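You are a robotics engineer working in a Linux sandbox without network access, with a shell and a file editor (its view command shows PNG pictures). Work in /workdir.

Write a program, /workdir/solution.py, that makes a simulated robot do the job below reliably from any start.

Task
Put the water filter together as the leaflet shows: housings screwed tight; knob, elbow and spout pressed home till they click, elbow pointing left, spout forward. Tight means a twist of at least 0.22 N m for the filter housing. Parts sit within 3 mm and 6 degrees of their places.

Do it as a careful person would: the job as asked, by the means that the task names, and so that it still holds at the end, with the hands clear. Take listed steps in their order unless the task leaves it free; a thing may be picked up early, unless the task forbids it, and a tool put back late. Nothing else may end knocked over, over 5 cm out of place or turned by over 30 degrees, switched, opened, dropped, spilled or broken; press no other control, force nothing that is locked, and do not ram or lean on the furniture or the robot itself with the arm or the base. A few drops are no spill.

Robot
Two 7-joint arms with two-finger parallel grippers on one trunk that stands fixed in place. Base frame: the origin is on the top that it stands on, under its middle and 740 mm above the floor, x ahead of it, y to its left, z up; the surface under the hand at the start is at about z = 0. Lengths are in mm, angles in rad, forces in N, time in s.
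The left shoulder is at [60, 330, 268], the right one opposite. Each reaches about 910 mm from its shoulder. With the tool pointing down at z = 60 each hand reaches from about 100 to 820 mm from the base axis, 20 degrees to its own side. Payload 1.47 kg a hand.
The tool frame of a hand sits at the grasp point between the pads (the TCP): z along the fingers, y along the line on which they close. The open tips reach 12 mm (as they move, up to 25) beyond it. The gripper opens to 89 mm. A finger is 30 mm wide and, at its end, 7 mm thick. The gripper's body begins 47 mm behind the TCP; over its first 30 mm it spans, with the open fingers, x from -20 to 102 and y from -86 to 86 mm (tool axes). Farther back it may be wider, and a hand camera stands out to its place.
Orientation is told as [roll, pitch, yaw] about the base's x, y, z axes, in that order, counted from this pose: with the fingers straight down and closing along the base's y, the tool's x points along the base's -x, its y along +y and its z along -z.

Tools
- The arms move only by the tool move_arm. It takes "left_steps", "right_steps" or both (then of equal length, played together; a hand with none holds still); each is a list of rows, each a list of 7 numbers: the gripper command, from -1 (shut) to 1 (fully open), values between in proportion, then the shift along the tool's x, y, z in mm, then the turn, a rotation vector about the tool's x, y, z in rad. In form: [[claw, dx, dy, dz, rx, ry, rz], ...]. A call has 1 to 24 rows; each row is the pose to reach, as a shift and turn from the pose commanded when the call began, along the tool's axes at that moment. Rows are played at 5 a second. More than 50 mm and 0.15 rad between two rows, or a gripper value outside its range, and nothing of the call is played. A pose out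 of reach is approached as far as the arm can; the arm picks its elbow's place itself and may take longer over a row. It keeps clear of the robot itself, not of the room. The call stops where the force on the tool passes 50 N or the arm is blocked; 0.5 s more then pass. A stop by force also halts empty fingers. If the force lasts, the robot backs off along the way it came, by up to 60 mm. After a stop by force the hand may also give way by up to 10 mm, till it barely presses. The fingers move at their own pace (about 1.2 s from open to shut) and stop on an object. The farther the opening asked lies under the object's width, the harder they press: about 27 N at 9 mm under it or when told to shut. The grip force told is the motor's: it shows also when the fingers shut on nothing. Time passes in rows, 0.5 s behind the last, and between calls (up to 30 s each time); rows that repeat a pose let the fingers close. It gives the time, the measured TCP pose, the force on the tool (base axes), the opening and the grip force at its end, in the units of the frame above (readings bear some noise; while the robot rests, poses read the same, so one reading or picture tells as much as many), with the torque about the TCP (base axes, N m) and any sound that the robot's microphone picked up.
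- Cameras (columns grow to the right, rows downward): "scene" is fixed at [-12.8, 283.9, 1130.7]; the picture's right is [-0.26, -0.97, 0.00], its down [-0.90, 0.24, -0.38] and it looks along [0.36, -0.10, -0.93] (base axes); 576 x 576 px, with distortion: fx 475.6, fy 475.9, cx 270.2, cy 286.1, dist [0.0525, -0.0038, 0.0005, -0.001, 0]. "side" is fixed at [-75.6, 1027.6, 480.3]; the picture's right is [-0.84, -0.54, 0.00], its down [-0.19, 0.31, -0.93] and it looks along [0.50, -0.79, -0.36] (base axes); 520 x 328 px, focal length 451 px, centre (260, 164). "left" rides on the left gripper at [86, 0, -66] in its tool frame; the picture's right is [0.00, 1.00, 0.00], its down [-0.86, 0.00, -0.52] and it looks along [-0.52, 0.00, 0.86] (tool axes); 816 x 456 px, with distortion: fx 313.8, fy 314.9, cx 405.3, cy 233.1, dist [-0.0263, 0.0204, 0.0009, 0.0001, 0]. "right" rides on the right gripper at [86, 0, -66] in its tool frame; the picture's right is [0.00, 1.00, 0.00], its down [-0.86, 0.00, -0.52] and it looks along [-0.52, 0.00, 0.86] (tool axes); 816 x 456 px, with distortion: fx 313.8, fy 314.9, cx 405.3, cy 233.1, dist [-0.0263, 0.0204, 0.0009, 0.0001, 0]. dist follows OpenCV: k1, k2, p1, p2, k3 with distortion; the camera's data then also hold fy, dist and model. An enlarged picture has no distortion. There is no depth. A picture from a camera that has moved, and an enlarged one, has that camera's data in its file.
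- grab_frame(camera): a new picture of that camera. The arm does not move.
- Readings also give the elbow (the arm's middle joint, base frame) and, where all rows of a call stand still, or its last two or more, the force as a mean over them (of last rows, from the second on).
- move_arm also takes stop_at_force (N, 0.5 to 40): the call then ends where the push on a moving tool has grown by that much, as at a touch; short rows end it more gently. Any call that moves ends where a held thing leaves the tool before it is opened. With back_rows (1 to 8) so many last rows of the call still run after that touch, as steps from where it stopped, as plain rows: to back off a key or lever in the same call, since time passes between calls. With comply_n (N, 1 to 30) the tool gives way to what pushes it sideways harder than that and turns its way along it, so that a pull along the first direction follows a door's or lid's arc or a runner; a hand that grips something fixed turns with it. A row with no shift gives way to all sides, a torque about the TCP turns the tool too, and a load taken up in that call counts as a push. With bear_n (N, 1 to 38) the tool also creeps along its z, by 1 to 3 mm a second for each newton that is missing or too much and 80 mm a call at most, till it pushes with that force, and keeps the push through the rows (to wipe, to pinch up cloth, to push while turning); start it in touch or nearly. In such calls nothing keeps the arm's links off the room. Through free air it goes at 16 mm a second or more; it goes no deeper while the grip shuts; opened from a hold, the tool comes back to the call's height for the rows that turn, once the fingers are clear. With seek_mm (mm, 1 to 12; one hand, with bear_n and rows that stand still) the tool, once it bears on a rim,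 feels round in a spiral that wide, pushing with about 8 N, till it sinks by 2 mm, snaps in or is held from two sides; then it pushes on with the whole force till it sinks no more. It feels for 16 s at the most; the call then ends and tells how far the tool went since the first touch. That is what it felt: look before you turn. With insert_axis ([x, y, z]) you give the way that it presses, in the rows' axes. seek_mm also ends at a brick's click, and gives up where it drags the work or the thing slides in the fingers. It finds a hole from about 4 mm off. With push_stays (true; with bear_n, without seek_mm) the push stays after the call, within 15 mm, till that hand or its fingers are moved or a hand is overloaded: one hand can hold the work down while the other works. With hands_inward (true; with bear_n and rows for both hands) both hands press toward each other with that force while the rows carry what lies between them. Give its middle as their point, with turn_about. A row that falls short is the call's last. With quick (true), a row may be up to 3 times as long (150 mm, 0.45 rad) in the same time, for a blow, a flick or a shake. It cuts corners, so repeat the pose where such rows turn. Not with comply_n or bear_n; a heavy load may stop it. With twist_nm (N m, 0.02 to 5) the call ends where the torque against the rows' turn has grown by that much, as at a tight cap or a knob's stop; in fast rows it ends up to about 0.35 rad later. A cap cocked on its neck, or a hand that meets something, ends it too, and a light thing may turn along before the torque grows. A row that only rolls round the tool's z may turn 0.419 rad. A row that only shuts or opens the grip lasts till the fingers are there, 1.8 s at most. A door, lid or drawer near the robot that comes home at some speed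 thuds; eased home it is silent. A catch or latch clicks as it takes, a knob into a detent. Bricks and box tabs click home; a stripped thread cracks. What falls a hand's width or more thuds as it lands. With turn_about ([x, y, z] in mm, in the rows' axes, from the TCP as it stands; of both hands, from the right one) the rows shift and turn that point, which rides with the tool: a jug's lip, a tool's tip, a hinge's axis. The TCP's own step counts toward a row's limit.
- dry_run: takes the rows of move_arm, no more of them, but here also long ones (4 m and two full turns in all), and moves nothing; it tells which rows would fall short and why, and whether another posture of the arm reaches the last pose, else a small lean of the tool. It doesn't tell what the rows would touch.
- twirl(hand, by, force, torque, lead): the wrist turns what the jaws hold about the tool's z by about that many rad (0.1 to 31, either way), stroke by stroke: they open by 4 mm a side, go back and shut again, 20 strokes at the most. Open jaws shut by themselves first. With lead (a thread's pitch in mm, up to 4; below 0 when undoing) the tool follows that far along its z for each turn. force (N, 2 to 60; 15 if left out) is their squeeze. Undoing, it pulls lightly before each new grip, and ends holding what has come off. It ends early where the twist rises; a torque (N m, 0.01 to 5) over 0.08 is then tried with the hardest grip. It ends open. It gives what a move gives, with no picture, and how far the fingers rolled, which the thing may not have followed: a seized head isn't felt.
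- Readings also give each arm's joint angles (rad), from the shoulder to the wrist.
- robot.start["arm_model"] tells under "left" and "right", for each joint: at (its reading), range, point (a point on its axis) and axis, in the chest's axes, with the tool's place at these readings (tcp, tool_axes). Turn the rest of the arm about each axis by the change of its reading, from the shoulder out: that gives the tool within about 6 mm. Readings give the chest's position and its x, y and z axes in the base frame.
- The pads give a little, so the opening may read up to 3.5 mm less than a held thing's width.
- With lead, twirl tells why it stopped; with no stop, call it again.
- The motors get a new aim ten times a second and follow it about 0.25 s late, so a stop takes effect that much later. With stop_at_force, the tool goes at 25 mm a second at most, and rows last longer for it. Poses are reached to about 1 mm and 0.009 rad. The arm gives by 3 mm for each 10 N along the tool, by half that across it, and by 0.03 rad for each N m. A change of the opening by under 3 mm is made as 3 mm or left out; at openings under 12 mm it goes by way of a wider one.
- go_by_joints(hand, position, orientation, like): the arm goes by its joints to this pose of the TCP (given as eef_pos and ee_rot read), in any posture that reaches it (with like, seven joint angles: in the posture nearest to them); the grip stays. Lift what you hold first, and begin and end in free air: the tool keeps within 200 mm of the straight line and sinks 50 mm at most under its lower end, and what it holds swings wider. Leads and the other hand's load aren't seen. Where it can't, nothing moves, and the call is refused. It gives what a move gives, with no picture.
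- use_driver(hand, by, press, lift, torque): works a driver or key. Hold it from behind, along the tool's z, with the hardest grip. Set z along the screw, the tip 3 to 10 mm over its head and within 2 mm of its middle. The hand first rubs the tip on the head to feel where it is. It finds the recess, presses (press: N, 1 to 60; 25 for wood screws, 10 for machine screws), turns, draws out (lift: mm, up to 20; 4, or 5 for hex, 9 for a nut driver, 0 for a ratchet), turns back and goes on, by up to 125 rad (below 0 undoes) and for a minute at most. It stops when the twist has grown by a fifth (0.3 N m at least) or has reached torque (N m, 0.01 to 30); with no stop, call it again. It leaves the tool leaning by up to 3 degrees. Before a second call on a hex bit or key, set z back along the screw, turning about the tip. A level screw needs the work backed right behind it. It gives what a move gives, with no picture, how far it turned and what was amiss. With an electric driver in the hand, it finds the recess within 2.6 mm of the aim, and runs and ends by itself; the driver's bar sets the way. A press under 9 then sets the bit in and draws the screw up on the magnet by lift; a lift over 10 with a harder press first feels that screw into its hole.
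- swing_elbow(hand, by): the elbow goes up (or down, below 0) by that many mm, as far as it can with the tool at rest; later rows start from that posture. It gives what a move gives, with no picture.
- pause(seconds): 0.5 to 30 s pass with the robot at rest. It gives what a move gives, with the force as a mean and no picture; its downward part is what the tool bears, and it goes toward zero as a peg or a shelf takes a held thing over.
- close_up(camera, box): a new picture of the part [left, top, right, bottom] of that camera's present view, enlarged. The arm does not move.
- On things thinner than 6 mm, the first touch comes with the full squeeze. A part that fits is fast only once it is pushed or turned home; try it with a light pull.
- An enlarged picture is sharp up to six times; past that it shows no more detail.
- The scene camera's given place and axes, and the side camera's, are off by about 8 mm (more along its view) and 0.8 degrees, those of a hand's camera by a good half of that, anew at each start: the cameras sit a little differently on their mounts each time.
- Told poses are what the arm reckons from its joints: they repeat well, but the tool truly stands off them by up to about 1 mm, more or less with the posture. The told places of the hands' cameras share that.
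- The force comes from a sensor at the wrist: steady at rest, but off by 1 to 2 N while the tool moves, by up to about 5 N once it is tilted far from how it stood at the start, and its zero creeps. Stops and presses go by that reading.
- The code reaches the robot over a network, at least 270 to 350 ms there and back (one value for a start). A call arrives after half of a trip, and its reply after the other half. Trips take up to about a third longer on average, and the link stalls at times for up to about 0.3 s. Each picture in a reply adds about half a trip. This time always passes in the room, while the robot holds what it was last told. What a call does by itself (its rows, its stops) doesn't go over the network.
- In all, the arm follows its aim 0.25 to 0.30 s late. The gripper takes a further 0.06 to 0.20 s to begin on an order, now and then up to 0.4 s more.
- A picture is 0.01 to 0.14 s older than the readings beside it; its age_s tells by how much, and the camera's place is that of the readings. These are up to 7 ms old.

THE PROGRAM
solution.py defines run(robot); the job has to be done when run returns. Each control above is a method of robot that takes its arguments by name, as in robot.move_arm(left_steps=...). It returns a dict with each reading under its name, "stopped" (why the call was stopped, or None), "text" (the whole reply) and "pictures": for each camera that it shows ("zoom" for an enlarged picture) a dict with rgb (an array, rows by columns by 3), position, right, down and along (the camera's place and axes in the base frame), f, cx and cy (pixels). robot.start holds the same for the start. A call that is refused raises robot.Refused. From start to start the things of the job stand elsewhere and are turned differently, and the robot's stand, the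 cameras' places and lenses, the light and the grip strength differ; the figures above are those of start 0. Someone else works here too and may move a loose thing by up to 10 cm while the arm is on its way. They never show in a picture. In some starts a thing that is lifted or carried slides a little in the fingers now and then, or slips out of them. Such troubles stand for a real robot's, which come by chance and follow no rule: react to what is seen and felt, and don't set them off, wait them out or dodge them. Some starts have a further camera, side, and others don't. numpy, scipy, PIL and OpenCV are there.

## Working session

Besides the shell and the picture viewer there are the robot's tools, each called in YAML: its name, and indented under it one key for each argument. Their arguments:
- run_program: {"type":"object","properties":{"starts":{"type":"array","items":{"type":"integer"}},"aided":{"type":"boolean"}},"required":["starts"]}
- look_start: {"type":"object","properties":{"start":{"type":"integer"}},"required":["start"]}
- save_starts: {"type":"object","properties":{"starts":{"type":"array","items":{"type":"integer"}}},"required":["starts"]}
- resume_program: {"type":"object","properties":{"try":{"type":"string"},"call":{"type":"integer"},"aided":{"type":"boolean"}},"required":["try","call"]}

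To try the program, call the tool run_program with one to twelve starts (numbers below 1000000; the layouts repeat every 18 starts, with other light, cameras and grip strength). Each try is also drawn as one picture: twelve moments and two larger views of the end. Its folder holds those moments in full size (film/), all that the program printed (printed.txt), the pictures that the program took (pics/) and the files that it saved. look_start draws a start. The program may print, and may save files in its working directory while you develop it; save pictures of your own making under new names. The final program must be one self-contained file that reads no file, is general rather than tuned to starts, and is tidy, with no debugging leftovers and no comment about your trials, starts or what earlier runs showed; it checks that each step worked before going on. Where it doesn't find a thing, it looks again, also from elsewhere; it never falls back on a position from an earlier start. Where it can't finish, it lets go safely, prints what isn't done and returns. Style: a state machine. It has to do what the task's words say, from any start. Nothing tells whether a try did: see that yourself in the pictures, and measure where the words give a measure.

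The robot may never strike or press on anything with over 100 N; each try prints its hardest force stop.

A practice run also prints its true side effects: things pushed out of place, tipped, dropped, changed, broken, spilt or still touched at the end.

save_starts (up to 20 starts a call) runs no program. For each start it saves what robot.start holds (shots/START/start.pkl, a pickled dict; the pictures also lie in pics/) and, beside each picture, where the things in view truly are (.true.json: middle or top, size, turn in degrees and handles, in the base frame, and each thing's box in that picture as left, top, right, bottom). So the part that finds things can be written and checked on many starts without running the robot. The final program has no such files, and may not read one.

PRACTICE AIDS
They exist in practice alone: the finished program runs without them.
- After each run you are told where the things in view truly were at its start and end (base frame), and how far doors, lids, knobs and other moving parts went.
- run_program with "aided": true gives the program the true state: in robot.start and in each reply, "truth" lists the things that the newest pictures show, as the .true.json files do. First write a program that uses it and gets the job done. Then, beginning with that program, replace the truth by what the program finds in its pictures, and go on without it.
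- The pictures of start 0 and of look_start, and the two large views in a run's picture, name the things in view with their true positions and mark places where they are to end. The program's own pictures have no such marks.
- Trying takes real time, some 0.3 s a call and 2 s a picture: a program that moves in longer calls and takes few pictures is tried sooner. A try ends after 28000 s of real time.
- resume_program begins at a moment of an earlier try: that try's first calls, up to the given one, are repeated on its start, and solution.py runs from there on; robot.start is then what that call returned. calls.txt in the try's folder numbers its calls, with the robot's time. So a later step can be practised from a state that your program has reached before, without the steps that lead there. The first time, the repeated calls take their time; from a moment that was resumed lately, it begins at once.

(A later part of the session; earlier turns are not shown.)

```bash
cd /workdir/dev; cat p5_hand.py p6_things.py p7_room.py
```

```text
# --------------------------------------------------------------------------------------
# The hand, in the tool's frame
# --------------------------------------------------------------------------------------

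FULL_OPENING = 89.0
DOWN = frame(axes=np.diag([-1.0, 1.0, -1.0]))
CAMERA_MOUNT = frame((86.5, 0, -66.8), Rotation.from_matrix(
    [[0, -0.8562, -0.5167], [1, 0, 0], [0, -0.5167, 0.8562]]).as_matrix())
CAMERA_SLANT = np.arcsin(0.5167)


def tip_reach(opening):
    """How far the fingertips stand beyond the TCP: the fingers swing on links of 55 mm."""
    return np.sqrt(55 ** 2 - (opening / 2 - 8.9) ** 2) - 30


def finger_solids(opening):
    inner, tip = opening / 2, tip_reach(opening)
    steps = ((0, 7, tip - 12, tip), (0, 14, tip - 38, tip - 12), (3, 25, tip - 50, tip - 38),
             (3, 33, tip - 62, tip - 50), (3, max(42, 53 - inner), -100, tip - 62))
    return [block((-16, side * (inner + near), back), (16, side * (inner + far), front))
            for side in (1, -1) for near, far, back, front in steps]


HAND_BODY = [
    block((-23, -52, -77), (23, 52, -47)), block((-38, -52, -150), (38, 52, -77)),
    post(42, -260, -150), block((-58, -16, -120), (-34, 16, -82)), block((-12, -56, -174), (12, -38, -153)),
    block((73, -13, -99), (110, 13, -67)), rod(13, (36, 0, -122), (82, 0, -90)),
]


@functools.lru_cache(None)
def hand_skin(opening):
    return np.r_[skin(finger_solids(opening), 11), skin(HAND_BODY, 22)]


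def finger_outline(opening):
    """The edges of the wide open fingers against the room, as the hand's camera sees them."""
    tip = tip_reach(opening)
    edges = (((-14.85, 0, -35), (-14.85, 0, -10), -X), ((-9, 0, -1.25), (8, 0, -1.25), Z),
             ((16, 6.8, -19), (16, 6.8, -8), Y), ((8, 13.7, -37), (8, 13.7, -18), Y),
             ((14, 2.6, -0.5), (14, 5.6, -0.5), Z))
    shift = np.array([0, opening / 2, tip])
    return [("dark", line((start + shift) * mirror, (end + shift) * mirror, outward * mirror, step=0.6))
            for mirror in ((1, 1, 1), (1, -1, 1)) for start, end, outward in edges]


def fit_mount(views, opening):
    """Where the camera really sits on the hand, from how it sees the open fingers."""
    for view in views:
        view.place(CAMERA_MOUNT)
        view.covers.clear()
    outline = moved_shape(inverse(CAMERA_MOUNT), finger_outline(opening))
    found = fit(outline, CAMERA_MOUNT, [10, 10, 10, 0.02, 0.02, 0.02], views, grain=0.08)
    return replace(found, pose=CAMERA_MOUNT @ inverse(found.pose) @ CAMERA_MOUNT)


# --------------------------------------------------------------------------------------
# The things of the job. A part's frame has z up as it sits on the base, and x the way it points.
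# --------------------------------------------------------------------------------------


@dataclass(eq=False)
class Kind:
    name: str
    edges: list
    solids: list
    rests: list = field(default_factory=lambda: [frame()])      # how it can lie on a level floor
    yaws: np.ndarray = field(default_factory=lambda: all_round(36))     # the turns under which it is looked for
    marks: tuple = ()       # what is to be in view when it takes a part
    is_round: bool = False
    hides_itself: bool = False

    def shape(self):
        return self_hidden(self.edges, self.solids) if self.hides_itself else self.edges

    def skin(self):
        return skin(self.solids, 8)

    def middle(self):
        return (self.skin.min(0) + self.skin.max(0)) / 2


@dataclass(eq=False)
class Thing:
    kind: Kind
    pose: np.ndarray
    is_sure: bool = True        # whether it is well known where and how it lies

    @property
    def solids(self):
        return moved(self.pose, self.kind.solids)

    @property
    def skin(self):
        return apply(self.pose, self.kind.skin)

    @property
    def middle(self):
        return apply(self.pose, self.kind.middle)


def on_side(radius, length):
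    return frame((-length / 2, 0, radius)) @ turn(Y, np.pi / 2)


def on_head(length):
    return frame(length * Z) @ turn(Y, np.pi)


def cartridge(name, colour):
    if colour == "dark":
        shape = drum(colour, 18.75, 0.5, 85.5)
    else:
        shape = drum(colour, 18.9, 0.5, 10, faces=(-1,)) + drum(colour, 18.9, 76, 85.7, faces=(1,))
        shape += [("any", flanks(18.75, 12, 74))]
    shape += [("dark", circle(86 * Z, 6.3)), ("dark", circle(0 * Z, 6.3, -1))]
    return Kind(name, shape, [post(19, 0, 86)], [frame(), on_side(19, 86)], is_round=True)


def flat_rests(radius, middle):
    return [frame(radius * Z) @ turn(X, side * np.pi / 2) @ frame(-np.array(middle)) for side in (1, -1)]


PORTS = {"sediment": (-85, 14), "carbon": (0, 14), "mineral": (85, 14)}
PORT_COLOURS = {"sediment": "yellow", "carbon": "dark", "mineral": "green"}
INLET, OUTLET, STEM = (-147, 14), (147, 14), (42.5, -47)

KNOB = Kind("knob", drum("blue", 12.5, 0, 15.5) + [("any", circle(0 * Z, 3.7, -1))], [post(12.5, 0, 18)],
            [frame(), on_side(12.5, 18), on_head(18)], is_round=True)
SEAL = Kind("seal", [("red", rims(29, 0.25, 2.75)), ("red", rims(23.5, 0, 3.75, side=-1))],
            [post(29, 0, 5)], [frame(4 * Z)], is_round=True)
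CARTRIDGES = {name: cartridge(f"{name} cartridge", colour) for name, colour in PORT_COLOURS.items()}
HOUSING = Kind("housing",
               drum("blue", 28.2, 0.5, 14, faces=(-1,)) + drum("blue", 28.2, 99.5, 103, faces=(1,))
               + [("any", flanks(27.8, 22, 95))],
               [post(28, 0, 105)], [frame(), on_side(28, 105), on_head(105)], is_round=True)

PLUG = [("any", flanks(5, -12, -2))]
ELBOW = Kind("elbow",
             PLUG + [("any", flanks(9, 1, 10)), ("any", rims(9, 0, 27.25)), ("any", circle(30 * Z, 7)),
                     ("any", tube(spaced((11, 0, 20), (21, 0, 20), 1.5), 8))]
             + moved_shape(frame(20 * Z) @ turn(Y, np.pi / 2), drum("blue", 7, 22.5, 26, faces=(1,))),
             [post(5, -14, 0), post(9, 0, 30), rod(8.5, (0, 0, 20), (26, 0, 20))],
             flat_rests(9, (0, 0, 15)), hides_itself=True)

BEND = np.linspace(np.pi, 0, 25)
SPOUT_PIPE = np.r_[spaced(38 * Z, 111 * Z, 4), np.c_[30 + 30 * np.cos(BEND), 0 * BEND, 115 + 30 * np.sin(BEND)],
                   spaced((60, 0, 111), (60, 0, 102), 4)]
SPOUT = Kind("spout",
             PLUG + [("any", flanks(9, 1, 27)), ("any", rims(9, 0, 28, faces=(-1,))), ("any", tube(SPOUT_PIPE, 5))],
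             [post(5, -14, 0), post(9, 0, 35), post(5, 35, 116), post(5, 100, 116, x=60)]
             + [rod(5, start, end) for start, end in zip(SPOUT_PIPE[19:43:6], SPOUT_PIPE[25:44:6])],
             flat_rests(7, (20, 0, 80)), hides_itself=True)

PLATE = block((-165, -63, 0), (165, 63, 32), is_floor=True)
BASE = Kind(
    "base",
    [("plain", side) for side in oblong(31 * Z, 164.2, 62.2, 6, step=8, seen_from=-1)]
    + [(PORT_COLOURS[name], side) for name, (x, _) in PORTS.items()
       for side in oblong(np.array([x, -25.3, 32]), 24.6, 5.2, 2, step=2)]
    + [edge for port in PORTS.values() for edge in moved_shape(
        frame((*port, 0)), [("any", circle(46 * Z, 21.1)), ("any", flanks(6, 48, 59))])]
    + [edge for socket in (INLET, OUTLET) for edge in moved_shape(
        frame((*socket, 0)), [("any", rims(11, 32, 47.6)), ("any", circle(47.6 * Z, 5.15))])]
    + moved_shape(frame((*STEM, 0)), [("any", rims(8, 32, 35))]),
    [PLATE, post(8, 32, 46, *STEM), post(11, 32, 48, *INLET), post(11, 32, 48, *OUTLET)]
    + [replace(post(22.5, 32, 46, *port), is_floor=True) for port in PORTS.values()]
    + [post(6, 46, 62, *port) for port in PORTS.values()],
    yaws=all_round(120), marks=tuple(itertools.product(np.linspace(-160, 160, 9), (-60, -25, 60), [33])),
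    hides_itself=True)

TRAY = Kind(
    "tray",
    [("plain", side) for side in oblong(0 * Z, 159, 119, 25, step=8, seen_from=1)
     + oblong(12 * Z, 160, 120, 25, step=8, seen_from=-1)],
    [block((-160, -120, 0), (160, 120, 4), is_floor=True)]
    + [block(np.multiply(low, (sign, sign, 1)), np.multiply(high, (sign, sign, 1))) for sign in (1, -1)
       for low, high in (((156, -120, 0), (160, 120, 12)), ((-160, 116, 0), (160, 120, 12)))],
    yaws=all_round(60) / 2)
HOLDER = Kind("holder", drum("any", 12, -16, 0, faces=(1,)) + [("any", circle(0 * Z, 5.5))], [post(12, -16, 0)])
HOLDERS = {ELBOW: frame((0, -42, 20)) @ turn(Z, -np.pi / 2), SPOUT: frame((100, -44, 20)) @ turn(Z, -np.pi / 2)}

LEAFLET = Kind(
    "leaflet",
    [("plain", line(-200 * Y, 200 * Y, -X, step=10))]
    + [("plain", line((5, side * 210, 10), (46, side * 210, 90), side * Y, step=6)) for side in (1, -1)],
    [*moved(turn(Y, -1.1), [block((0, -212, -60), (300, 212, 3))]), block((60, -212, 0), (160, 212, 110))],
    yaws=np.linspace(-0.5, 0.5, 21))
WALL = Kind("wall", [], [block((-5, -2000, -100), (500, 2000, 1500))])
FLOOR = Kind("floor", [], [])


# --------------------------------------------------------------------------------------
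# The room: what stands where
# --------------------------------------------------------------------------------------

TABLE_TOP = block((-300, -2000, -100), (1200, 2000, 0), is_floor=True)
MAST = [post(62, 0, 170), rod(30, (-20, 0, 100), (-200, 0, 600))]
UNSEEN_ROOM = [block((600, -2000, 0), (900, 2000, 1500)), block((-200, -2000, 0), (900, 2000, 190)),
               block((480, -2000, 0), (900, 2000, 270))]       # kept clear of until the room is seen
PARTS = [SEAL, HOUSING, CARTRIDGES["sediment"], CARTRIDGES["mineral"], KNOB, CARTRIDGES["carbon"], SPOUT, ELBOW]
LEANING = (9, 9, 9, 0.4, 0.4, 0.3)     # how far a part that leans on something may be off a level rest


def fit_middle(kind, start, spread, views, **manner):
    """Fit a thing's pose, turning it about its middle."""
    middle = frame(kind.middle * (kind in PARTS))
    found = fit(moved_shape(inverse(middle), kind.shape), start @ middle, spread, views, **manner)
    return replace(found, pose=found.pose @ inverse(middle))


class Room:
    def __init__(self, fixtures):
        self.fixtures = [TABLE_TOP, *MAST, *fixtures]
        self.table = None
        self.assembly = BASE
        self.things = []
        self.phantoms = []      # things that a close look did not bear out

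    def all(self, kind):
        return [thing for thing in self.things if thing.kind is kind]

    @property
    def base(self):
        return next(iter(self.all(self.assembly)), None)

    def solids(self, without=()):
        if self.table is None:
            return self.fixtures + UNSEEN_ROOM
        return self.fixtures + [solid for thing in self.things if thing not in without for solid in thing.solids]

    def fixed_solids(self):
        return self.solids(without=[thing for thing in self.things if thing.kind not in (WALL, LEAFLET, TRAY)])

    def covers(self, without=()):
        return [solid for solid in self.solids(without) if solid.pose[2, 3] + solid.half[2] > 8]

    def floor_height(self, point):
        """The height of the table, tray, plate or boss under a point."""
        return max(solid.pose[2, 3] + solid.half[2] for solid in self.solids() if solid.is_floor
                   and np.all(np.abs(apply(inverse(solid.pose), point)[:2]) < solid.half[:2]))

    def is_vacant(self, kind, pose, step=None):
        """Whether a thing could be at this pose; the step's part may be on the fitting that takes it."""
        solids = self.solids()
        if step and kind is step.kind and self.base:
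            solids = self.solids(without=[self.base]) + off_axis(self.base.solids, self.base.pose @ step.places[0])
        return Solids(solids).gap(Thing(kind, raised(pose, 3)).middle[None]) > 0

    def free_spots(self, part, arms, count=8):
        """Spots on a level floor, with room all round and within easy reach, the nearest to the part first."""
        others = Solids([replace(solid, is_floor=False) for solid in self.covers(without=[part])])
        low, high = self.table
        spots = [np.array([x, y, 0]) for x in np.arange(200, high[0] - 150, 30)
                 for y in np.arange(low[1] + 90, high[1] - 90, 30)
                 if all(280 < np.linalg.norm((x, y) - arm.linkage.shoulder[:2]) < 620 for arm in arms)]
        spots = [spot + self.floor_height(spot) * Z for spot in spots
                 if others.gap(spot + np.outer((8, 50, 100), Z), enough=80) > 62]
        spots.sort(key=lambda spot: np.linalg.norm(spot - part.middle))
        chosen = []
        for spot in spots:
            if all(np.linalg.norm(spot - other) > 70 for other in chosen):
                chosen.append(spot)
        return chosen[:count]

    def free_holders(self, part):
        others = [thing for thing in self.things if thing.kind in HOLDERS and thing is not part]
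        return [holder for holder in self.all(HOLDER) if all(distance(other.pose, holder.pose) > 8 for other in others)]

    def mistrust(self, thing):
        self.phantoms.append(Thing(thing.kind, thing.pose))

    def credit(self, kind, found):
        """A fit's merit, less what close looks at the same place have said against it."""
        middle = Thing(kind, found.pose).middle
        return found.merit - 0.06 * sum(np.linalg.norm(other.middle - middle) < 15
                                        for other in self.phantoms if other.kind is kind)

    def seeds(self, kind, plan, level, count, step):
        """The likeliest poses for a kind of thing that lies on a floor of about this height."""
        for rest in kind.rests:
            yaws = [0] if kind.is_round and abs(rest[2, 2]) > 0.9 else kind.yaws
            poses = plan.matches(kind.shape, raised(rest, level), yaws)
            poses = (raised(pose, self.floor_height(pose[:3, 3]) - level) for pose in poses)
            poses = itertools.islice((pose for pose in poses if self.is_vacant(kind, pose, step)), 8 * count)
            yield from sorted(poses, key=lambda pose: -likeness(kind.shape, pose, plan.views, 3.0))[:count]

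    def hints(self, kind, step):
        """Poses where a kind of part belongs: in its holder, or on its way into its seat."""
        poses = [tray.pose @ turn(Z, yaw) @ HOLDERS[kind]
                 for tray in self.all(TRAY) for yaw in (0, np.pi) if kind in HOLDERS]
        if kind is step.kind and self.base:
            poses += [raised(self.base.pose @ step.places[0], height) for height in (1, 7, 14)]
        return poses

    def add(self, kind, found):
        """Take a fit for true; a part found in its holder tells where the holders are."""
        is_sure = kind not in PARTS or kind is not KNOB and found.pose[2, 2] > 0.998 and found.merit > 0.5
        self.things.append(Thing(kind, found.pose, is_sure))
        for tray, yaw in itertools.product(self.all(TRAY), (0, np.pi)):
            rack = tray.pose @ turn(Z, yaw)
            if kind in HOLDERS and distance(rack @ HOLDERS[kind], found.pose) < 10 and not self.all(HOLDER):
                self.things += [Thing(HOLDER, rack @ place) for place in HOLDERS.values()]

    def find(self, kind, wanted, views, former, step):
        """Add things of a kind till there are so many, as far as the views show them."""
        views = [view.behind(self.covers()) for view in views]
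        low, high = self.table
        plan = Plan(views, (high[0] - 330, low[1]) if kind is LEAFLET else low - 10, high + 10)
        is_part = kind not in (LEAFLET, self.assembly, TRAY)
        spread = (8, 8, 6, 0.04, 0.04, 0.15) if is_part else (6, 6, 1, 0.003, 0.003, 0.04)
        known = [thing.pose for thing in former if thing.kind is kind] + self.hints(kind, step)
        fits = []

        def leaning():
            for found in sorted(fits, key=lambda found: -self.credit(kind, found))[:12]:
                if self.is_vacant(kind, found.pose, step):
                    yield from (raised(found.pose, height) for height in (4, 14))

        searches = [(known, spread, 0.5), (self.seeds(kind, plan, 3, wanted + 3, step), spread, 0.46),
                    (self.seeds(kind, plan, 32, 8, step), spread, 0.46), (leaning() if is_part else [], LEANING, 0.38)]
        for seeds, spread, least in searches:
            if len(self.all(kind)) < wanted:
                fits += [fit_middle(kind, seed, spread, views, grain=0.9) for seed in seeds]
            for found in sorted(fits, key=lambda found: -self.credit(kind, found)):
                if len(self.all(kind)) < wanted and self.credit(kind, found) > least:
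                    if self.is_vacant(kind, found.pose, step):
                        self.add(kind, found)

    def find_closely(self, part, views, step):
        """Find out from close views how a part lies; tell whether it is there at all."""
        kind = part.kind
        self.things.remove(part)
        views = [view.behind(self.covers()) for view in views]
        plan = Plan(views, part.middle[:2] - 45, part.middle[:2] + 45)
        seeds = [part.pose, *self.seeds(kind, plan, self.floor_height(part.middle), 2, step)]
        fits = [fit_middle(kind, seed, (6, 6, 6, 0.1, 0.1, 0.15), views, grain=0.4) for seed in seeds]
        if max(found.merit for found in fits) < 0.55:
            fits += [fit_middle(kind, found.pose, LEANING, views, grain=0.4) for found in fits]
        found = max(fits, key=lambda found: found.merit)
        if found.merit < 0.38:
            self.mistrust(part)
            return False
        self.things.append(Thing(kind, found.pose))
        return True

    def is_in_sight(self, thing, views):
        point = thing.middle[None]
        return any(distance(view.pose, thing.pose) < 600 and view.shows(point, border=40)[0] for view in views)

    def survey(self, views, parts, step):
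        """Find the table, what stands on it, and these kinds of part, each as often as it is listed.

        What is known stays as it is where the views don't show it.
        """
        if self.table is None:
            plan = Plan([view.behind(self.fixtures[1:]) for view in views], (-150, -950), (900, 950))
            self.table = plan.extent("green")
            self.things = [Thing(WALL, frame(self.table[1][0] * X))]
        base = self.base
        former = [thing for thing in self.things
                  if (thing is base or thing.kind in PARTS) and self.is_in_sight(thing, views)]
        self.things = [thing for thing in self.things if thing not in former]
        for kind, wanted in ((LEAFLET, 1), (self.assembly, 1), (TRAY, 2)):
            self.find(kind, wanted, views, former, step)
        if base and not self.base:
            self.things.append(replace(base, is_sure=False))
        for kind in PARTS:
            self.find(kind, parts.count(kind), views, former, step)
```

```bash
cd /workdir/dev; cat p8_arm.py p9_plan.py
```

```text
# --------------------------------------------------------------------------------------
# The arms
# --------------------------------------------------------------------------------------


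class Setback(Exception):
    """A step did not go as it should."""


class Linkage:
    """An arm's kinematics, for many postures at once."""

    def __init__(self, model, chest):
        self.home = np.array(model["at"])
        self.low, self.high = np.array(model["range"]).T
        self.points = apply(chest, model["point"])
        self.axes = unit(np.array(model["axis"]) @ chest[:3, :3].T)
        self.tool = chest @ frame(model["tcp"], Rotation.from_matrix(np.transpose(model["tool_axes"])).as_matrix())
        self.shoulder = self.points[0]

    def forward(self, angles):
        """The tool's poses, and each joint's place and axis."""
        angles = np.atleast_2d(angles)
        chain, points, axes = np.tile(np.eye(4), (len(angles), 1, 1)), [], []
        for point, axis, change in zip(self.points, self.axes, (angles - self.home).T):
            points.append(chain[:, :3, :3] @ point + chain[:, :3, 3])
            axes.append(chain[:, :3, :3] @ axis)
            joint = np.tile(np.eye(4), (len(angles), 1, 1))
            joint[:, :3, :3] = Rotation.from_rotvec(change[:, None] * axis).as_matrix()
            joint[:, :3, 3] = point - joint[:, :3, :3] @ point
            chain = chain @ joint
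        return chain @ self.tool, np.stack(points, 1), np.stack(axes, 1)

    def solve(self, poses):
        """Elbow-up postures for the poses, and how far each is from a limit (below 0: out of reach).

        The elbow swings aside only as far as it takes to keep the last joint off its stops.
        """
        poses = np.reshape(poses, (-1, 4, 4))
        wrist = poses[:, :3, 3] - 240 * poses[:, :3, 2] - self.shoulder
        angles = np.tile([0.0, 0.0, 0.0, 1.8, 0.0, 1.3, 0.0], (len(poses), 1))
        angles[:, 0] = np.arctan2(wrist[:, 1], wrist[:, 0]) * self.axes[0, 2]
        misses, slopes = self.misses(angles, poses)
        angles[:, 6] = np.sum(misses[:, 3:] * slopes[:, 6, 3:], 1)
        angles, leeway = self.settle(angles, poses, fixed=2)
        most = self.high[6] - 0.2
        if (cramped := np.abs(angles[:, 6]) > most).any():
            angles[:, 6] = np.clip(angles[:, 6], -most, most)
            angles[cramped], leeway[cramped] = self.settle(angles[cramped], poses[cramped], fixed=6)
        return angles, leeway

    def misses(self, angles, poses):
        """The shift and turn that each posture lacks, and how each joint moves the tool."""
        tool, points, axes = self.forward(angles)
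        twist = Rotation.from_matrix(poses[:, :3, :3] @ tool[:, :3, :3].transpose(0, 2, 1)).as_rotvec()
        return (np.c_[(poses[:, :3, 3] - tool[:, :3, 3]) / 300, twist],
                np.concatenate([np.cross(axes, tool[:, None, :3, 3] - points) / 300, axes], 2))

    def settle(self, angles, poses, fixed):
        """Damped least squares, with one joint held."""
        for _ in range(30):
            misses, slopes = self.misses(angles, poses)
            slopes[:, fixed] = 0
            step = np.linalg.solve(slopes @ slopes.transpose(0, 2, 1) + 1e-3 * np.eye(7),
                                   slopes @ misses[..., None])[..., 0]
            angles = angles + step / np.maximum(np.abs(step).max(1, keepdims=True) / 0.4, 1)
            angles[:, 3] = np.clip(angles[:, 3], 0.05, 3.14)
        angles = (angles + np.pi) % (2 * np.pi) - np.pi
        leeway = np.minimum(angles - self.low, self.high - angles).min(1)
        return angles, np.where(np.linalg.norm(misses, axis=1) < 3e-3, leeway, -1.0)

    def bones(self, angles):
        """The tool's poses, and the shoulder, elbow, wrist and flange of each posture."""
        tool, points, _ = self.forward(angles)
        return tool, points[:, [0, 3, 5, 6]]


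class Arm:
    LINK_RADIUS = 62.0
    LEVERS = np.array([550, 550, 350, 450, 250, 300, 110])     # mm of travel for a rad of each joint

    def __init__(self, robot, name, readings, sounds):
        self.robot, self.name, self.readings, self.sounds = robot, name, readings, sounds
        chest = frame(readings["chest position"], np.transpose(readings["chest axes"]))
        self.linkage = Linkage(readings["arm_model"][name], chest)
        self.side = np.sign(self.linkage.shoulder[1])
        self.mount = CAMERA_MOUNT
        self.claw = 1.0
        self.aim = self.pose        # the pose that the motors were last told
        self.lens = readings["pictures"][name]
        aside = frame(self.linkage.shoulder * (1, 1, 0) + 400 * Z) @ turn(Z, 1.45 * self.side) @ frame(380 * X)
        self.parking = aside @ turn(Z, np.pi) @ DOWN
        self.parked = self.linkage.solve(self.parking)[0][0]

    def read(self, name):
        return np.array(self.readings[f"{self.name}_{name}"], float)

    @property
    def pose(self):
        return frame(self.read("eef_pos"), Rotation.from_euler("xyz", self.read("ee_rot")).as_matrix()) @ DOWN

    @property
    def opening(self):
        return float(self.read("opening"))

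    def solids(self, angles=None):
        """The room that the arm takes up."""
        tool, bones = self.linkage.bones(self.read("joint angles") if angles is None else angles)
        links = [rod(self.LINK_RADIUS, start - 40 * unit(end - start), end + 40 * unit(end - start))
                 for start, end in zip(bones[0], bones[0, 1:])]
        return links + moved(tool[0], HAND_BODY + finger_solids(self.opening))

    def gaps(self, angles, obstacles, points):
        """The room left round the arm, and round the points that ride on its tool, in each posture."""
        found = []
        for tool, (_, elbow, wrist, flange) in zip(*self.linkage.bones(angles)):
            balls = np.r_[np.linspace(elbow, wrist, 7), [flange]]
            radii = self.LINK_RADIUS + np.array([10, 3, 0, 0, 0, 0, 0, -15])
            found.append(min(obstacles.gap(apply(tool, points)), obstacles.gap(balls, radii)))
        return np.array(found)

    def call(self, control, aim=None, **arguments):
        """Run one of the robot's controls; tell why it was stopped, if it was."""
        reply = getattr(self.robot, control)(**arguments)
        self.readings.update(reply)
        self.aim = self.pose if aim is None or reply["stopped"] else aim
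        self.sounds += re.findall(r"snap|click|pop", " ".join(re.findall(r"heard: (.*)", reply["text"])))
        return reply["stopped"]

    def play(self, steps, **manner):
        rows = [[self.claw, *map(float, step)] for step in steps]
        aim = None if "bear_n" in manner else self.aim @ frame(rows[-1][1:4]) @ turn(rows[-1][4:], 1)
        return self.call("move_arm", aim, **{f"{self.name}_steps": rows}, **manner)

    def go(self, goal, step=25.0, **manner):
        """Move the tool straight to the goal."""
        while True:
            change = inverse(self.aim) @ goal
            whole = np.r_[change[:3, 3], rotvec(change)]
            count = 1 + int(max(np.linalg.norm(whole[:3]) / step, np.linalg.norm(whole[3:]) / 0.12))
            stopped = self.play([whole * k / count for k in range(1, min(count, 24) + 1)], **manner)
            if stopped or count <= 24:
                return stopped

    def routes(self, start, goal, obstacles, points):
        """Rows of postures that lead from one posture to another clear of the obstacles; the roomy and short first."""
        def stops_over(angles):
            tool = self.linkage.forward(angles)[0][0]
            inward = unit((self.linkage.shoulder - tool[:3, 3]) * (1, 1, 0))
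            stops, leeway = self.linkage.solve([frame(up * Z + back * inward) @ tool for up, back in
                                                ((70, 0), (70, 90), (140, -70), (200, 0), (200, 130), (260, 260))])
            return [stop for stop in stops[leeway > 0.05] if self.gaps(stop, obstacles, points)[0] > 20]

        @functools.lru_cache(None)
        def margin(one, other):
            """The room left along a leg, but for the stretches where it leaves or nears a tight place."""
            path = np.linspace(one, other, 3 + int(np.linalg.norm(np.subtract(other, one) * self.LEVERS) / 20))
            gaps = self.gaps(path, obstacles, points)
            ramp = 2.5 * np.arange(len(path)) - 3
            return np.min(gaps[gaps < np.minimum(gaps[0] + ramp, gaps[-1] + ramp[::-1])], initial=np.inf)

        ways = [[tuple(angles) for angles in (start, first, second, goal) if angles is not None]
                for first in [None, self.parked, *stops_over(start)] for second in [None, *stops_over(goal)]]
        ways.sort(key=lambda way: np.linalg.norm(np.diff(way, axis=0) * self.LEVERS, axis=1).sum() + 50 * len(way))
        for least, way in itertools.product((20, 10), ways):
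            if all(margin(one, other) >= least for one, other in zip(way, way[1:])):
                yield [stop for one, other in zip(way, way[1:])
                       for stop in np.linspace(one, other, 2 + int(abs(other[0] - one[0]) / 1.2))[1:]]

    def travel(self, goal, obstacles, points):
        """Go by the joints to a pose of the tool; rise a little whenever there is no way from where it is."""
        angles, leeway = self.linkage.solve(goal)
        if leeway[0] < 0:
            raise Setback(f"the {self.name} arm does not reach there")
        for attempt in range(4):
            routes = self.routes(self.read("joint angles"), angles[0], obstacles, points)
            stops = next(itertools.islice(routes, attempt // 2, None), None)
            if stops and self.follow(stops, goal):
                return
            if stopped := self.go(raised(self.aim, 40)):
                raise Setback(stopped)
        raise Setback(f"the {self.name} arm has no clear way")

    def follow(self, stops, goal):
        """Go through the postures; tell whether the robot took them all."""
        for stop, pose in zip(stops, [*self.linkage.forward(stops)[0][:-1], goal]):
            orientation = Rotation.from_matrix((pose @ DOWN)[:3, :3]).as_euler("xyz")
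            try:
                stopped = self.call("go_by_joints", pose, hand=self.name, position=pose[:3, 3].tolist(),
                                    orientation=orientation.tolist(), like=stop.tolist())
            except self.robot.Refused:
                return False
            if stopped:
                raise Setback(stopped)
        return True

    def ease(self, free):
        """Give way to what pushes the tool, till the force reads as it did in free air."""
        push = self.read("wrist_force") - free
        if np.linalg.norm(push) > 3:
            self.go(frame(push * (0.15, 0.15, 0.38)) @ self.aim)
            self.aim = self.pose

    def set_opening(self, opening):
        self.claw = float(np.clip(2 * opening / FULL_OPENING - 1, -1, 1))
        self.play([np.zeros(6)])

    def look(self, around=None):
        """A picture at rest: the whole view, or the part of it round some points, enlarged."""
        self.call("pause", seconds=0.5)
        pose, fingers = self.pose @ self.mount, [Solids(moved(self.pose, finger_solids(self.opening)))]
        if around is None:
            return View(self.robot.grab_frame(camera=self.name)["pictures"][self.name], pose, fingers)
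        whole = View(self.lens, pose)
        pixels = whole.project(around)
        low, high = pixels.min(0), pixels.max(0)
        size = whole.size * np.clip(np.max((high - low + 16) / whole.size), 1 / 6, 1)
        corner = np.clip((low + high - size) / 2, 0, whole.size - size)
        box = [int(value) for value in (*corner, *(corner + size))]
        return View(self.robot.close_up(camera=self.name, box=box)["pictures"]["zoom"], pose, fingers)



# --------------------------------------------------------------------------------------
# Grips, and choosing where an arm has room for them
# --------------------------------------------------------------------------------------

SPARE = 14.0        # how much wider than a part the fingers open for it
AMPLE = 22.0        # more room than this is worth nothing
STROKE = 1.3        # how far the hand turns a housing at a time


@dataclass(eq=False)
class Grip:
    point: np.ndarray       # where the fingers pinch, in the part's frame
    tool: np.ndarray        # the tool's pose in the part's frame
    width: float            # the opening while the part is held
    cost: float             # how much more room it must leave than the plainest grip to be chosen

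    @property
    def is_straight(self):
        return self.tool[2, 2] < -0.999

    def way_out(self, kind):
        """How far the tool has to back off till the fingertips are clear of the part."""
        points = apply(inverse(self.tool), kind.skin)
        return tip_reach(self.width) - points[np.abs(points[:, 0]) < 25, 2].min() + 12

    def lookout(self, kind, pose):
        """The tool's pose from which a part is looked at before the hand comes down."""
        way_out = self.way_out(kind)
        return raised(backed(pose @ self.tool, way_out), max(35, 105 - way_out))


def grips(point, width, depth, pitches=(0,), shifts=(0,), turns=(0,), cost=0.0):
    """Grips with the fingertips depth beyond the point, pitched either way about the line on which they close.

    A shift above 0 brings the fingertips' lower corner toward the point.
    """
    return [Grip(np.array(point, float),
                 frame(point) @ turn(Z, yaw) @ turn(Y, side * pitch) @ DOWN
                 @ frame((side * shift, 0, depth - tip_reach(width))),
                 width, cost + 10 * pitch + 0.3 * abs(shift))
            for pitch in pitches for shift in shifts for yaw in turns for side in ((1, -1) if pitch or shift else (1,))]


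def stub_grips(rolls):
    """Grips on the elbow's stub alone, with the hand rolled about it."""
    return [Grip(np.array([18.0, 0, 20]),
                 frame((25, 0, 20)) @ turn(X, side * roll) @ turn(Z, yaw) @ DOWN @ frame((6 - tip_reach(17)) * Z), 17, 6)
            for roll in rolls for side in (1, -1) for yaw in BOTH_SIDES]


def clear_views(choice, kind, point):
    """The grips that keep the hand off a part and leave the camera a view of a point on it."""
    body, cover = Solids(HAND_BODY), Solids([solid for solid in kind.solids if solid.pose[2, 3] > 100])
    return [grip for grip in choice if body.gap(apply(inverse(grip.tool), kind.skin)) > 5
            and not cover.hides((grip.tool @ CAMERA_MOUNT)[:3, 3], np.array([point], float))[0]]


BOTH_SIDES, CROSSWISE = (0, np.pi), (np.pi / 2, -np.pi / 2)
GRIPS = {
    KNOB: grips((0, 0, 10), 25, 6, shifts=(0, 8)) + grips((0, 0, 10), 25, 3, (0.3, 0.5), (0, 7))
    + grips((0, 0, 8), 25, 0, (0.78,)) + grips((0, 0, 12), 25, 0, (0.78,), cost=4)
    + grips((0, 0, 9), 25, 8, (1.57,), (0, 8, -8)) + grips((0, 0, 6), 25, 0, (2.36,)),
    SEAL: [grip for side in (1, -1) for pitch, shift in ((0.3, 9), (0.55, 12))
           for grip in grips((0, 26 * side, 3), 6.5, 0.5, (pitch,), (shift,))],
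    HOUSING: grips((0, 0, 88), 56, 13) + grips((0, 0, 72), 56, 12, (0.3, 0.6, 0.8, 1.0, 1.2))
    + grips((0, 0, 85), 56, 12, (1.45,)) + grips((0, 0, 52), 56, 14, (1.57,))
    + grips((0, 0, 30), 56, 12, (2.0, 2.4)),
    ELBOW: grips((0, 0, 20), 18, 8, turns=BOTH_SIDES) + grips((0, 0, 20), 18, 6, (0.25, 0.5), turns=BOTH_SIDES)
    + grips((8.5, 0, 20), 35, 5, (0.78,), (-9,), CROSSWISE) + grips((8.5, 0, 20), 35, 7, (1.57,), turns=CROSSWISE)
    + stub_grips((0.45, 0.7)),
    SPOUT: clear_views(grips((0, 0, 120), 10, 12, (0, 0.25, 0.5), turns=BOTH_SIDES)
                       + grips((0, 0, 20), 18, 5, (0.78,), (-9,), CROSSWISE)
                       + grips((0, 0, 20), 18, 7, (1.57,), turns=CROSSWISE), SPOUT, (0, 0, 0)),
    BASE: grips((*PORTS["carbon"], 41), 45, 6, turns=all_round(12)),
    **dict.fromkeys(CARTRIDGES.values(), grips((0, 0, 72), 38, 13)
                    + grips((0, 0, 62), 38, 6, (0.3, 0.6, 0.8, 1.0, 1.2)) + grips((0, 0, 43), 38, 12, (1.57,))),
}


def spins(kind, pose, count=24):
    """The poses in which a part is the same as in this one; a leaning part's first has its y level."""
    if not kind.is_round:
        return [pose]
    start = np.arctan2(pose[2, 1], pose[2, 0]) if abs(pose[2, 2]) < 0.98 else 0.0
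    return [pose @ turn(Z, start + angle) for angle in all_round(count)]


def best_place(arm, kind, grip, places, obstacles, sights, rise, stroke=0.0):
    """The merit and the index of the part's place where the arm has the best room and view with this grip.

    The hand has to come down to it from rise above, and to turn there by stroke.
    """
    tools = np.reshape(places, (-1, 4, 4)) @ grip.tool
    fingers = hand_skin(grip.width + SPARE)[:len(skin(finger_solids(grip.width + SPARE), 11))]
    slopes = np.abs(tools[:, 2, 1] - grip.tool[2, 1])       # of the line on which the fingers close
    indices = [index for index, tool in enumerate(tools) if tool[2, 2] < -0.05 and slopes[index] < 0.35
               and obstacles.gap(apply(tool, fingers), enough=2) > 1.5]
    if not indices:
        return -np.inf, None
    way_out, tools = grip.way_out(kind), tools[indices]
    paths = np.array([[tool, backed(tool, way_out), raised(tool, rise / 2), raised(tool, rise),
                       raised(backed(tool, way_out), 35),
                       *(tool @ turn(Z, share * stroke) for share in (0.33, 0.67, 1) if stroke)] for tool in tools])
    angles, leeway = arm.linkage.solve(paths)
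    angles, leeway = angles.reshape(len(paths), -1, 7), leeway.reshape(len(paths), -1).min(1)
    ease = (8 * np.minimum(leeway, 0.5) - 30 * slopes[indices] - grip.cost
            - np.maximum(0, -arm.side * tools[:, 1, 3]) / 25)
    best = -np.inf, None
    for k in np.argsort(-ease):
        if ease[k] + AMPLE + 7 < best[0]:
            break
        swung = np.abs(angles[k, :, 2]).max() > 0.01
        if leeway[k] > 0.1 and np.ptp(angles[k, :, 6]) < 2 and not (swung and stroke):
            gap = arm.gaps(angles[k], obstacles, hand_skin(grip.width + SPARE)).min()
            seen = View(arm.lens, paths[k, 2] @ arm.mount, [obstacles]).shows(sights(places[indices[k]]), 20).mean()
            merit = ease[k] + min(gap, AMPLE) + 8 * seen - 3 * swung
            if gap > 1.5 and merit > best[0]:
                best = merit, indices[k]
    return best
```

```bash
cd /workdir/dev; sed -n 1,370p pa_job.py
```

```text
# --------------------------------------------------------------------------------------
# The job
# --------------------------------------------------------------------------------------


class State(enum.Enum):
    CALIBRATE, SURVEY, MAKE_ROOM, INSPECT, CHOOSE, APPROACH, GRIP, DRAG, CARRY, ALIGN = range(10)
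    PRESS, DROP, SLIDE, SCREW, SET_DOWN, RELEASE, VERIFY, RECOVER, GIVE_UP, PARK, DONE = range(10, 21)


@dataclass(eq=False)
class Goal:
    """Where a part is to go, in the frame of its host: the filter, a holder or the floor."""

    kind: Kind
    places: list            # any of them will do
    entry: float            # how far above its place the part first meets the host
    fasten: State
    stop: float = 0.0       # how far above its place the hand brings it


def step(kind, seat, entry, fasten, stop=0.0):
    return Goal(kind, spins(kind, seat), entry, fasten, stop)


STEPS = [
    step(KNOB, frame((*STEM, 36)), 10, State.PRESS),
    *(step(SEAL, frame((*port, 32)), 30, State.DROP, stop=14) for port in PORTS.values()),
    *(step(CARTRIDGES[name], frame((*port, 46)), 16, State.SLIDE) for name, port in PORTS.items()),
    *(step(HOUSING, frame((*port, 36.5)), 95.5, State.SCREW) for port in PORTS.values()),
    step(ELBOW, frame((*INLET, 48)) @ turn(Z, np.pi), 14, State.PRESS),
    step(SPOUT, frame((*OUTLET, 48)) @ turn(Z, -np.pi / 2), 14, State.PRESS),
]

# Where the left hand's camera looks over the table from: x, y, z, yaw, slant; the right one's are mirrored.
STATIONS = [(300, 680, 430, 1.5, 0.3), (300, 600, 430, 1.5, 0.3), (380, 500, 430, 1.5, 0.6),
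            (380, 100, 430, 1.0, 0.3), (440, 300, 430, 0.0, 0.6), (380, 200, 430, -1.0, 0.3)]
FURTHER_STATIONS = [(240, 520, 380, 0.5, 0.3), (420, 600, 380, 0.0, 0.5), (420, 400, 400, -0.3, 0.0),
                    (280, 150, 380, -0.5, 0.3), (400, 40, 400, -0.4, 0.5)]

# Where the spout is tapped down round its hole: it would swing in the fingers if it were slid there.
TAPS = [(0, 0), (1.4, 0), (-1.4, 0), (0.7, 1.2), (-0.7, -1.2), (-0.7, 1.2), (0.7, -1.2), (2.8, 0), (-2.8, 0),
        (2.1, 1.2), (-2.1, -1.2), (-2.1, 1.2), (2.1, -1.2), (4.2, 0), (-4.2, 0), (0, 2.4), (0, -2.4)]

# The ways by which the bare base may be slid to make room for the hand; the short ones first.
SHIFTS = [0 * X] + [way * turn(Z, np.pi + angle)[:3, 0]
                    for way in (20, 30, 38) for angle in (0, 0.8, -0.8, 1.6, -1.6, 2.4, -2.4, 3.1)]


def with_part(assembly, done):
    """The filter once a step is done."""
    seat = done.places[0]
    return replace(assembly, edges=assembly.edges + moved_shape(seat, done.kind.edges if done.kind is not SEAL else []),
                   solids=assembly.solids + moved(seat, done.kind.solids))


def looking_from(eye, yaw, slant):
    """The tool's pose that has the camera at the eye, looking down and by slant toward the heading yaw."""
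    return frame(eye) @ turn(Z, yaw + np.pi) @ turn(Y, slant) @ DOWN @ frame(-CAMERA_MOUNT[:3, 3])


class Job:
    MOST_SETBACKS = 12      # in one step
    TIGHT = 0.45            # N m
    LEAD = 0.48             # mm that a housing sinks for a rad

    def __init__(self, robot):
        readings = dict(robot.start)
        self.robot = robot
        self.sounds = []            # of the push fits, in this step
        self.arms = [Arm(robot, name, readings, self.sounds) for name in ("left", "right")]
        cameras = [picture["position"] for name, picture in readings["pictures"].items() if name in ("scene", "side")]
        self.room = Room([post(70, 0, 330, *arm.linkage.shoulder[:2]) for arm in self.arms]
                         + [post(60, z - 60, z + 60, x, y) for x, y, z in cameras])
        self.steps = list(STEPS)    # those still to do
        self.setbacks = 0           # in this step
        self.failures = collections.Counter()       # of each arm and grip, in this step
        self.is_tight = False       # whether this step's housing was felt to be
        self.misfits = 0            # how often the part has failed to go in since it was picked up
        self.trouble = None         # where something last went wrong
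        self.shift = None           # by which the base is slid, once that is decided
        self.arm = self.arms[0]     # the arm at work
        self.part = self.grip = None
        self.held = None            # the held part's pose in the tool's frame
        self.host = self.goal = None
        self.place = None           # the one of the goal's places that was chosen

    def run(self, state=State.CALIBRATE):
        while state is not State.DONE:
            try:
                state = getattr(self, "on_" + state.name.lower())()
            except (Setback, self.robot.Refused) as setback:
                print(f"{state.name.lower()}: {setback}")
                state = {State.GIVE_UP: State.PARK, State.PARK: State.DONE}.get(state, State.RECOVER)
                self.setbacks += 1
                self.failures[self.arm, self.grip] += 1

    # ---- What is known ----

    @property
    def step(self):
        return self.steps[0]

    @property
    def seat(self):
        return self.room.base.pose @ self.step.places[0]

    def is_base_known(self):
        return self.room.base is not None and self.room.base.is_sure

    def offsets(self, pose):
        """How far a part stands beside its seat, how far above it, and by what angle it is off."""
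        offset = inverse(self.seat) @ pose
        angle = np.arccos(min(offset[2, 2], 1)) if self.step.kind.is_round else np.linalg.norm(rotvec(offset))
        return np.hypot(*offset[:2, 3]), offset[2, 3], angle

    def is_placed(self, pose):
        beside, above, angle = self.offsets(pose)
        return beside < 2.8 and abs(above) < 2.8 and angle < 0.09

    def is_fastened(self):
        if self.step.fasten is State.PRESS:
            return self.sounds[-1:] in (["snap"], ["click"])
        return self.is_tight or self.step.fasten is not State.SCREW

    def has_entered(self, pose):
        """Whether the fitting already guides a part at this pose."""
        beside, above, _ = self.offsets(pose)
        return self.step.kind is not SEAL and beside < 4 and -5 < above < self.step.entry - 4 and pose[2, 2] > 0.995

    def over_place(self, height, beside=(0, 0)):
        """The tool's pose that has the held part this high over its place."""
        return raised(self.host.pose @ self.place @ frame((*beside, 0)), height) @ inverse(self.held)

    def height_left(self):
        return self.arm.aim[2, 3] - self.over_place(0)[2, 3]

    def holds(self, arm):
        return arm is self.arm and self.held is not None

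    def has_lost_part(self):
        return self.held is not None and abs(self.arm.opening - self.grip.width) > 4

    def obstacles(self, arm, solids):
        """What an arm has to keep clear of: these solids and the other arm, out of the way."""
        return Solids(solids + [solid for other in self.arms if other is not arm for solid in other.solids(other.parked)])

    def riding_points(self, arm):
        points = hand_skin(round(arm.opening))
        return np.r_[points, apply(self.held, self.part.kind.skin)] if self.holds(arm) else points

    # ---- Planning ----

    def rate_pick(self, arm, grip, part, others):
        """The merit of taking a part from among the other solids, and the part's pose that goes with it."""
        places, sights = spins(part.kind, part.pose), part.skin[::5]
        merit, index = best_place(arm, part.kind, grip, places, self.obstacles(arm, others), lambda _: sights, 110)
        return merit - 5 * self.failures[arm, grip], places[index or 0]

    def rate_put(self, arm, grip, host, goal, others):
        """The merit of bringing a part to a goal among the other solids, and the place that goes with it."""
        places = [raised(host.pose @ place, goal.stop) for place in goal.places]
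        obstacles = self.obstacles(arm, others + off_axis(host.solids, places[0]))
        marks = apply(host.pose, np.reshape(host.kind.marks, (-1, 3)))
        stroke = STROKE if goal.fasten is State.SCREW and grip.is_straight else 0.0
        merit, index = best_place(arm, goal.kind, grip, places, obstacles,
                                  lambda place: marks if len(marks) else place[None, :3, 3],
                                  goal.entry + 55 - goal.stop, stroke)
        return merit, goal.places[index or 0]

    def ways_to_fit(self, base, goal, others):
        """The arms and grips that have room to do a step on the filter."""
        choice = [grip for grip in GRIPS[goal.kind] if grip.is_straight or goal.fasten is not State.SCREW]
        return ((arm, grip) for grip in choice for arm in self.arms
                if grip.cost < 10 and self.rate_put(arm, grip, base, goal, others)[0] > -np.inf)

    def has_room(self, pose):
        """Whether every step could be done with the base at this pose; a part in a holder has to come straight."""
        base, others = Thing(BASE, pose), self.room.fixed_solids()
        for goal in self.steps:
            parts = self.room.all(goal.kind) if goal.kind in HOLDERS else []
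            if not any(all(self.rate_pick(arm, grip, part, others)[0] > -np.inf for part in parts)
                       for arm, grip in self.ways_to_fit(base, goal, others)):
                return False
            base.kind = with_part(base.kind, goal)
        return True

    def destinations(self, part, arm):
        """Lists of hosts and goals for a part: its seat, then places from which it can be taken better."""
        kind, base = part.kind, self.room.base
        yield [(base, self.step)]
        others = self.room.solids(without=[part])
        ways = list(self.ways_to_fit(base, self.step, self.room.solids(without=[part, base])))

        def is_handy(pose):
            return any(self.rate_pick(*way, Thing(kind, pose), others)[0] > -np.inf for way in ways)

        if kind in HOLDERS:
            yield [(holder, Goal(kind, places, 14, State.SLIDE)) for holder in self.room.free_holders(part)
                   if (places := [turn(Z, yaw) for yaw in all_round(8) if is_handy(holder.pose @ turn(Z, yaw))])]
        fitters = [fitter for fitter, _ in ways] or [arm]
        spots = self.room.free_spots(part, {arm, arm if arm in fitters else fitters[0]})
        for rest in kind.rests:
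            if rest[2, 2] > -0.5:
                places = [frame(spot) @ turn(Z, yaw) @ place for spot in spots for yaw in all_round(12)
                          for place in spins(kind, rest, 1 if rest[2, 2] > 0.5 else 2)]
                yield [(Thing(FLOOR, frame()), Goal(kind, places, 0, State.SET_DOWN))] if places else []

    def best_destination(self, arm, grip, part, choice):
        rated = [(*self.rate_put(arm, grip, host, goal, self.room.solids(without=[part, host])), host, goal)
                 for host, goal in choice]
        return max(rated, key=lambda entry: entry[0], default=[-np.inf])

    def take_up(self, options):
        """Settle on the best option that an arm can get to: (merit, arm, grip, part, the part's pose).

        Tell whether there is any.
        """
        for merit, arm, grip, part, pose in sorted(options, key=lambda option: -option[0])[:8]:
            angles, leeway = arm.linkage.solve(grip.lookout(part.kind, pose))
            routes = arm.routes(arm.parked, angles[0], self.obstacles(arm, self.room.solids()), hand_skin(89))
            if merit > -np.inf and leeway[0] > 0 and any(routes):
                self.change_to(arm)
                self.grip, self.part, part.pose = grip, part, pose
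                return True
        return False

    # ---- Moving ----

    def change_to(self, arm):
        if arm is not self.arm:
            self.park(self.arm)
            self.arm = arm

    def travel(self, arm, goal):
        others = [solid for other in self.arms if other is not arm for solid in other.solids()]
        arm.travel(goal, Solids(self.room.solids() + others), self.riding_points(arm))
        self.check_hold()

    def park(self, arm):
        if distance(arm.pose, arm.parking) > 10:
            self.travel(arm, arm.parking)

    def go(self, goal, **manner):
        if stopped := self.arm.go(goal, **manner):
            raise Setback(stopped)
        self.check_hold()

    def lower(self, goal, force, step):
        """Go toward the goal till the tool meets something; tell whether it did."""
        touched = self.arm.go(goal, step, stop_at_force=force)
        self.check_hold()
        return bool(touched)

    def check_hold(self):
        if self.has_lost_part():
            raise Setback(f"the {self.part.kind.name} is not in the fingers")

    def carry(self, destinations):
        """Bring the part high over the first destination that has room for it."""
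        for choice in destinations:
            merit, *chosen = self.best_destination(self.arm, self.grip, self.part, choice)
            if merit > -np.inf:
                self.place, self.host, self.goal = chosen
                return self.travel(self.arm, self.over_place(self.goal.entry + 55))
        raise Setback(f"there is no room for the {self.part.kind.name}")

    def insert(self, height):
        """Lower the part to this height above its place, feeling for the hole if it catches on the rim."""
        def is_in():
            return self.height_left() < height + 2.5

        def sink(force):
            for margin, step in ((12, 4), (0, 1.5)):
                way = self.height_left() - height - margin
                if way > 1 and self.lower(raised(self.arm.aim, -way), force, step):
                    break

        free = self.arm.read("wrist_force")
        self.misfits += 1
        sink(5)
        if not is_in():
            self.measure_hold()
        if self.part.kind is SPOUT:
            for offset in TAPS:
                if self.height_left() > self.goal.entry - 4:
                    self.go(raised(self.arm.aim, 2.5))
                    self.go(self.over_place(self.height_left(), beside=offset))
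                    sink(3)
            sink(7)
        elif not is_in():
            self.arm.play(np.zeros((2, 6)), bear_n=9, seek_mm=4, insert_axis=(-self.arm.pose[2, :3]).tolist())
            self.arm.ease(free)
            sink(7)
        if not is_in():
            raise Setback(f"the {self.part.kind.name} does not go in")

    def push_home(self, force, way):
        """Push down over this way with this force at the most, and ease off; tell whether the part has clicked."""
        free = self.arm.read("wrist_force")
        self.lower(raised(self.arm.aim, -way - 0.45 * force), force, 1.2)
        self.arm.ease(free)
        return self.is_fastened()

    def poise_over(self, point):
        """Let go of the part and bring the shut fingertips 8 mm over a point."""
        self.let_go()
        self.go(raised(self.arm.aim, 12))
        self.arm.set_opening(0)
        corners = apply(self.arm.aim, [(x, 0, tip_reach(0)) for x in (-12, 12)])
        tip = corners[corners[:, 2] < corners[:, 2].min() + 3].mean(0)
        self.go(frame(point + 8 * Z - tip) @ self.arm.aim, step=12)

    def tighten(self, zero):
        """Turn on in small steps; tell whether the twist has reached the measure."""
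        self.arm.call("pause", self.arm.aim, seconds=0.5)
        for _ in range(14):
            if abs(self.arm.read("torque")[2] - zero) > self.TIGHT:
                return True
            self.arm.play([(0, 0, 0, 0, 0, 0.025)] * 3)
        return False

    def let_go(self):
        """Open the fingers and draw them back off the part."""
        self.held = None
        if self.arm.opening < self.grip.width + SPARE - 2:
            self.arm.set_opening(self.grip.width + SPARE)
        self.go(backed(self.arm.aim, self.grip.way_out(self.part.kind)), step=12)

    # ---- Looking ----

    def look(self, arm, around=None):
        view = arm.look(around)
        return view.behind(moved(arm.pose @ self.held, self.part.kind.solids)) if self.holds(arm) else view

    def look_round(self, point, height, around=None):
        """Views of a point from up to three sides, by the arm that has the most room there."""
        def poses_for(arm):
            obstacles, chosen = self.obstacles(arm, self.room.solids()), {}
            for rise, slant, yaw in itertools.product((0, 60, 120), (0.55, 0.2), all_round(12)):
                eye = point + (height + rise) * (Z - np.tan(slant) * turn(Z, yaw)[:3, 0])
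                pose = looking_from(eye, yaw, slant)
                if all(np.cos(yaw - other) < 0.1 for other in chosen) and not obstacles.hides(eye, point[None] + 15 * Z)[0]:
                    angles, leeway = arm.linkage.solve(pose)
                    if leeway[0] > 0.1 and arm.gaps(angles, obstacles, self.riding_points(arm))[0] > 25:
                        chosen[yaw] = pose
            return [*chosen.values()][:3]

        choice = [self.arm] if self.held is not None else sorted(self.arms, key=lambda arm: -arm.side * point[1])
        arm, poses = max(((arm, poses_for(arm)) for arm in choice), key=lambda entry: min(len(entry[1]), 2))
        self.change_to(arm)
        views = []
        for pose in poses:
            self.travel(arm, pose)
            if not self.holds(arm) and arm.opening < 50:
                arm.set_opening(FULL_OPENING)
            views.append(self.look(arm, around))
        return views

    def look_from(self, arm, x, y, z, yaw, slant):
        self.travel(arm, looking_from((x, y * arm.side, z), yaw * arm.side, slant))

    def look_over(self, arm, stations):
        views = []
        for station in stations:
            self.look_from(arm, *station)
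            if not self.holds(arm) and arm.opening < FULL_OPENING - 3:
                arm.set_opening(FULL_OPENING)
```

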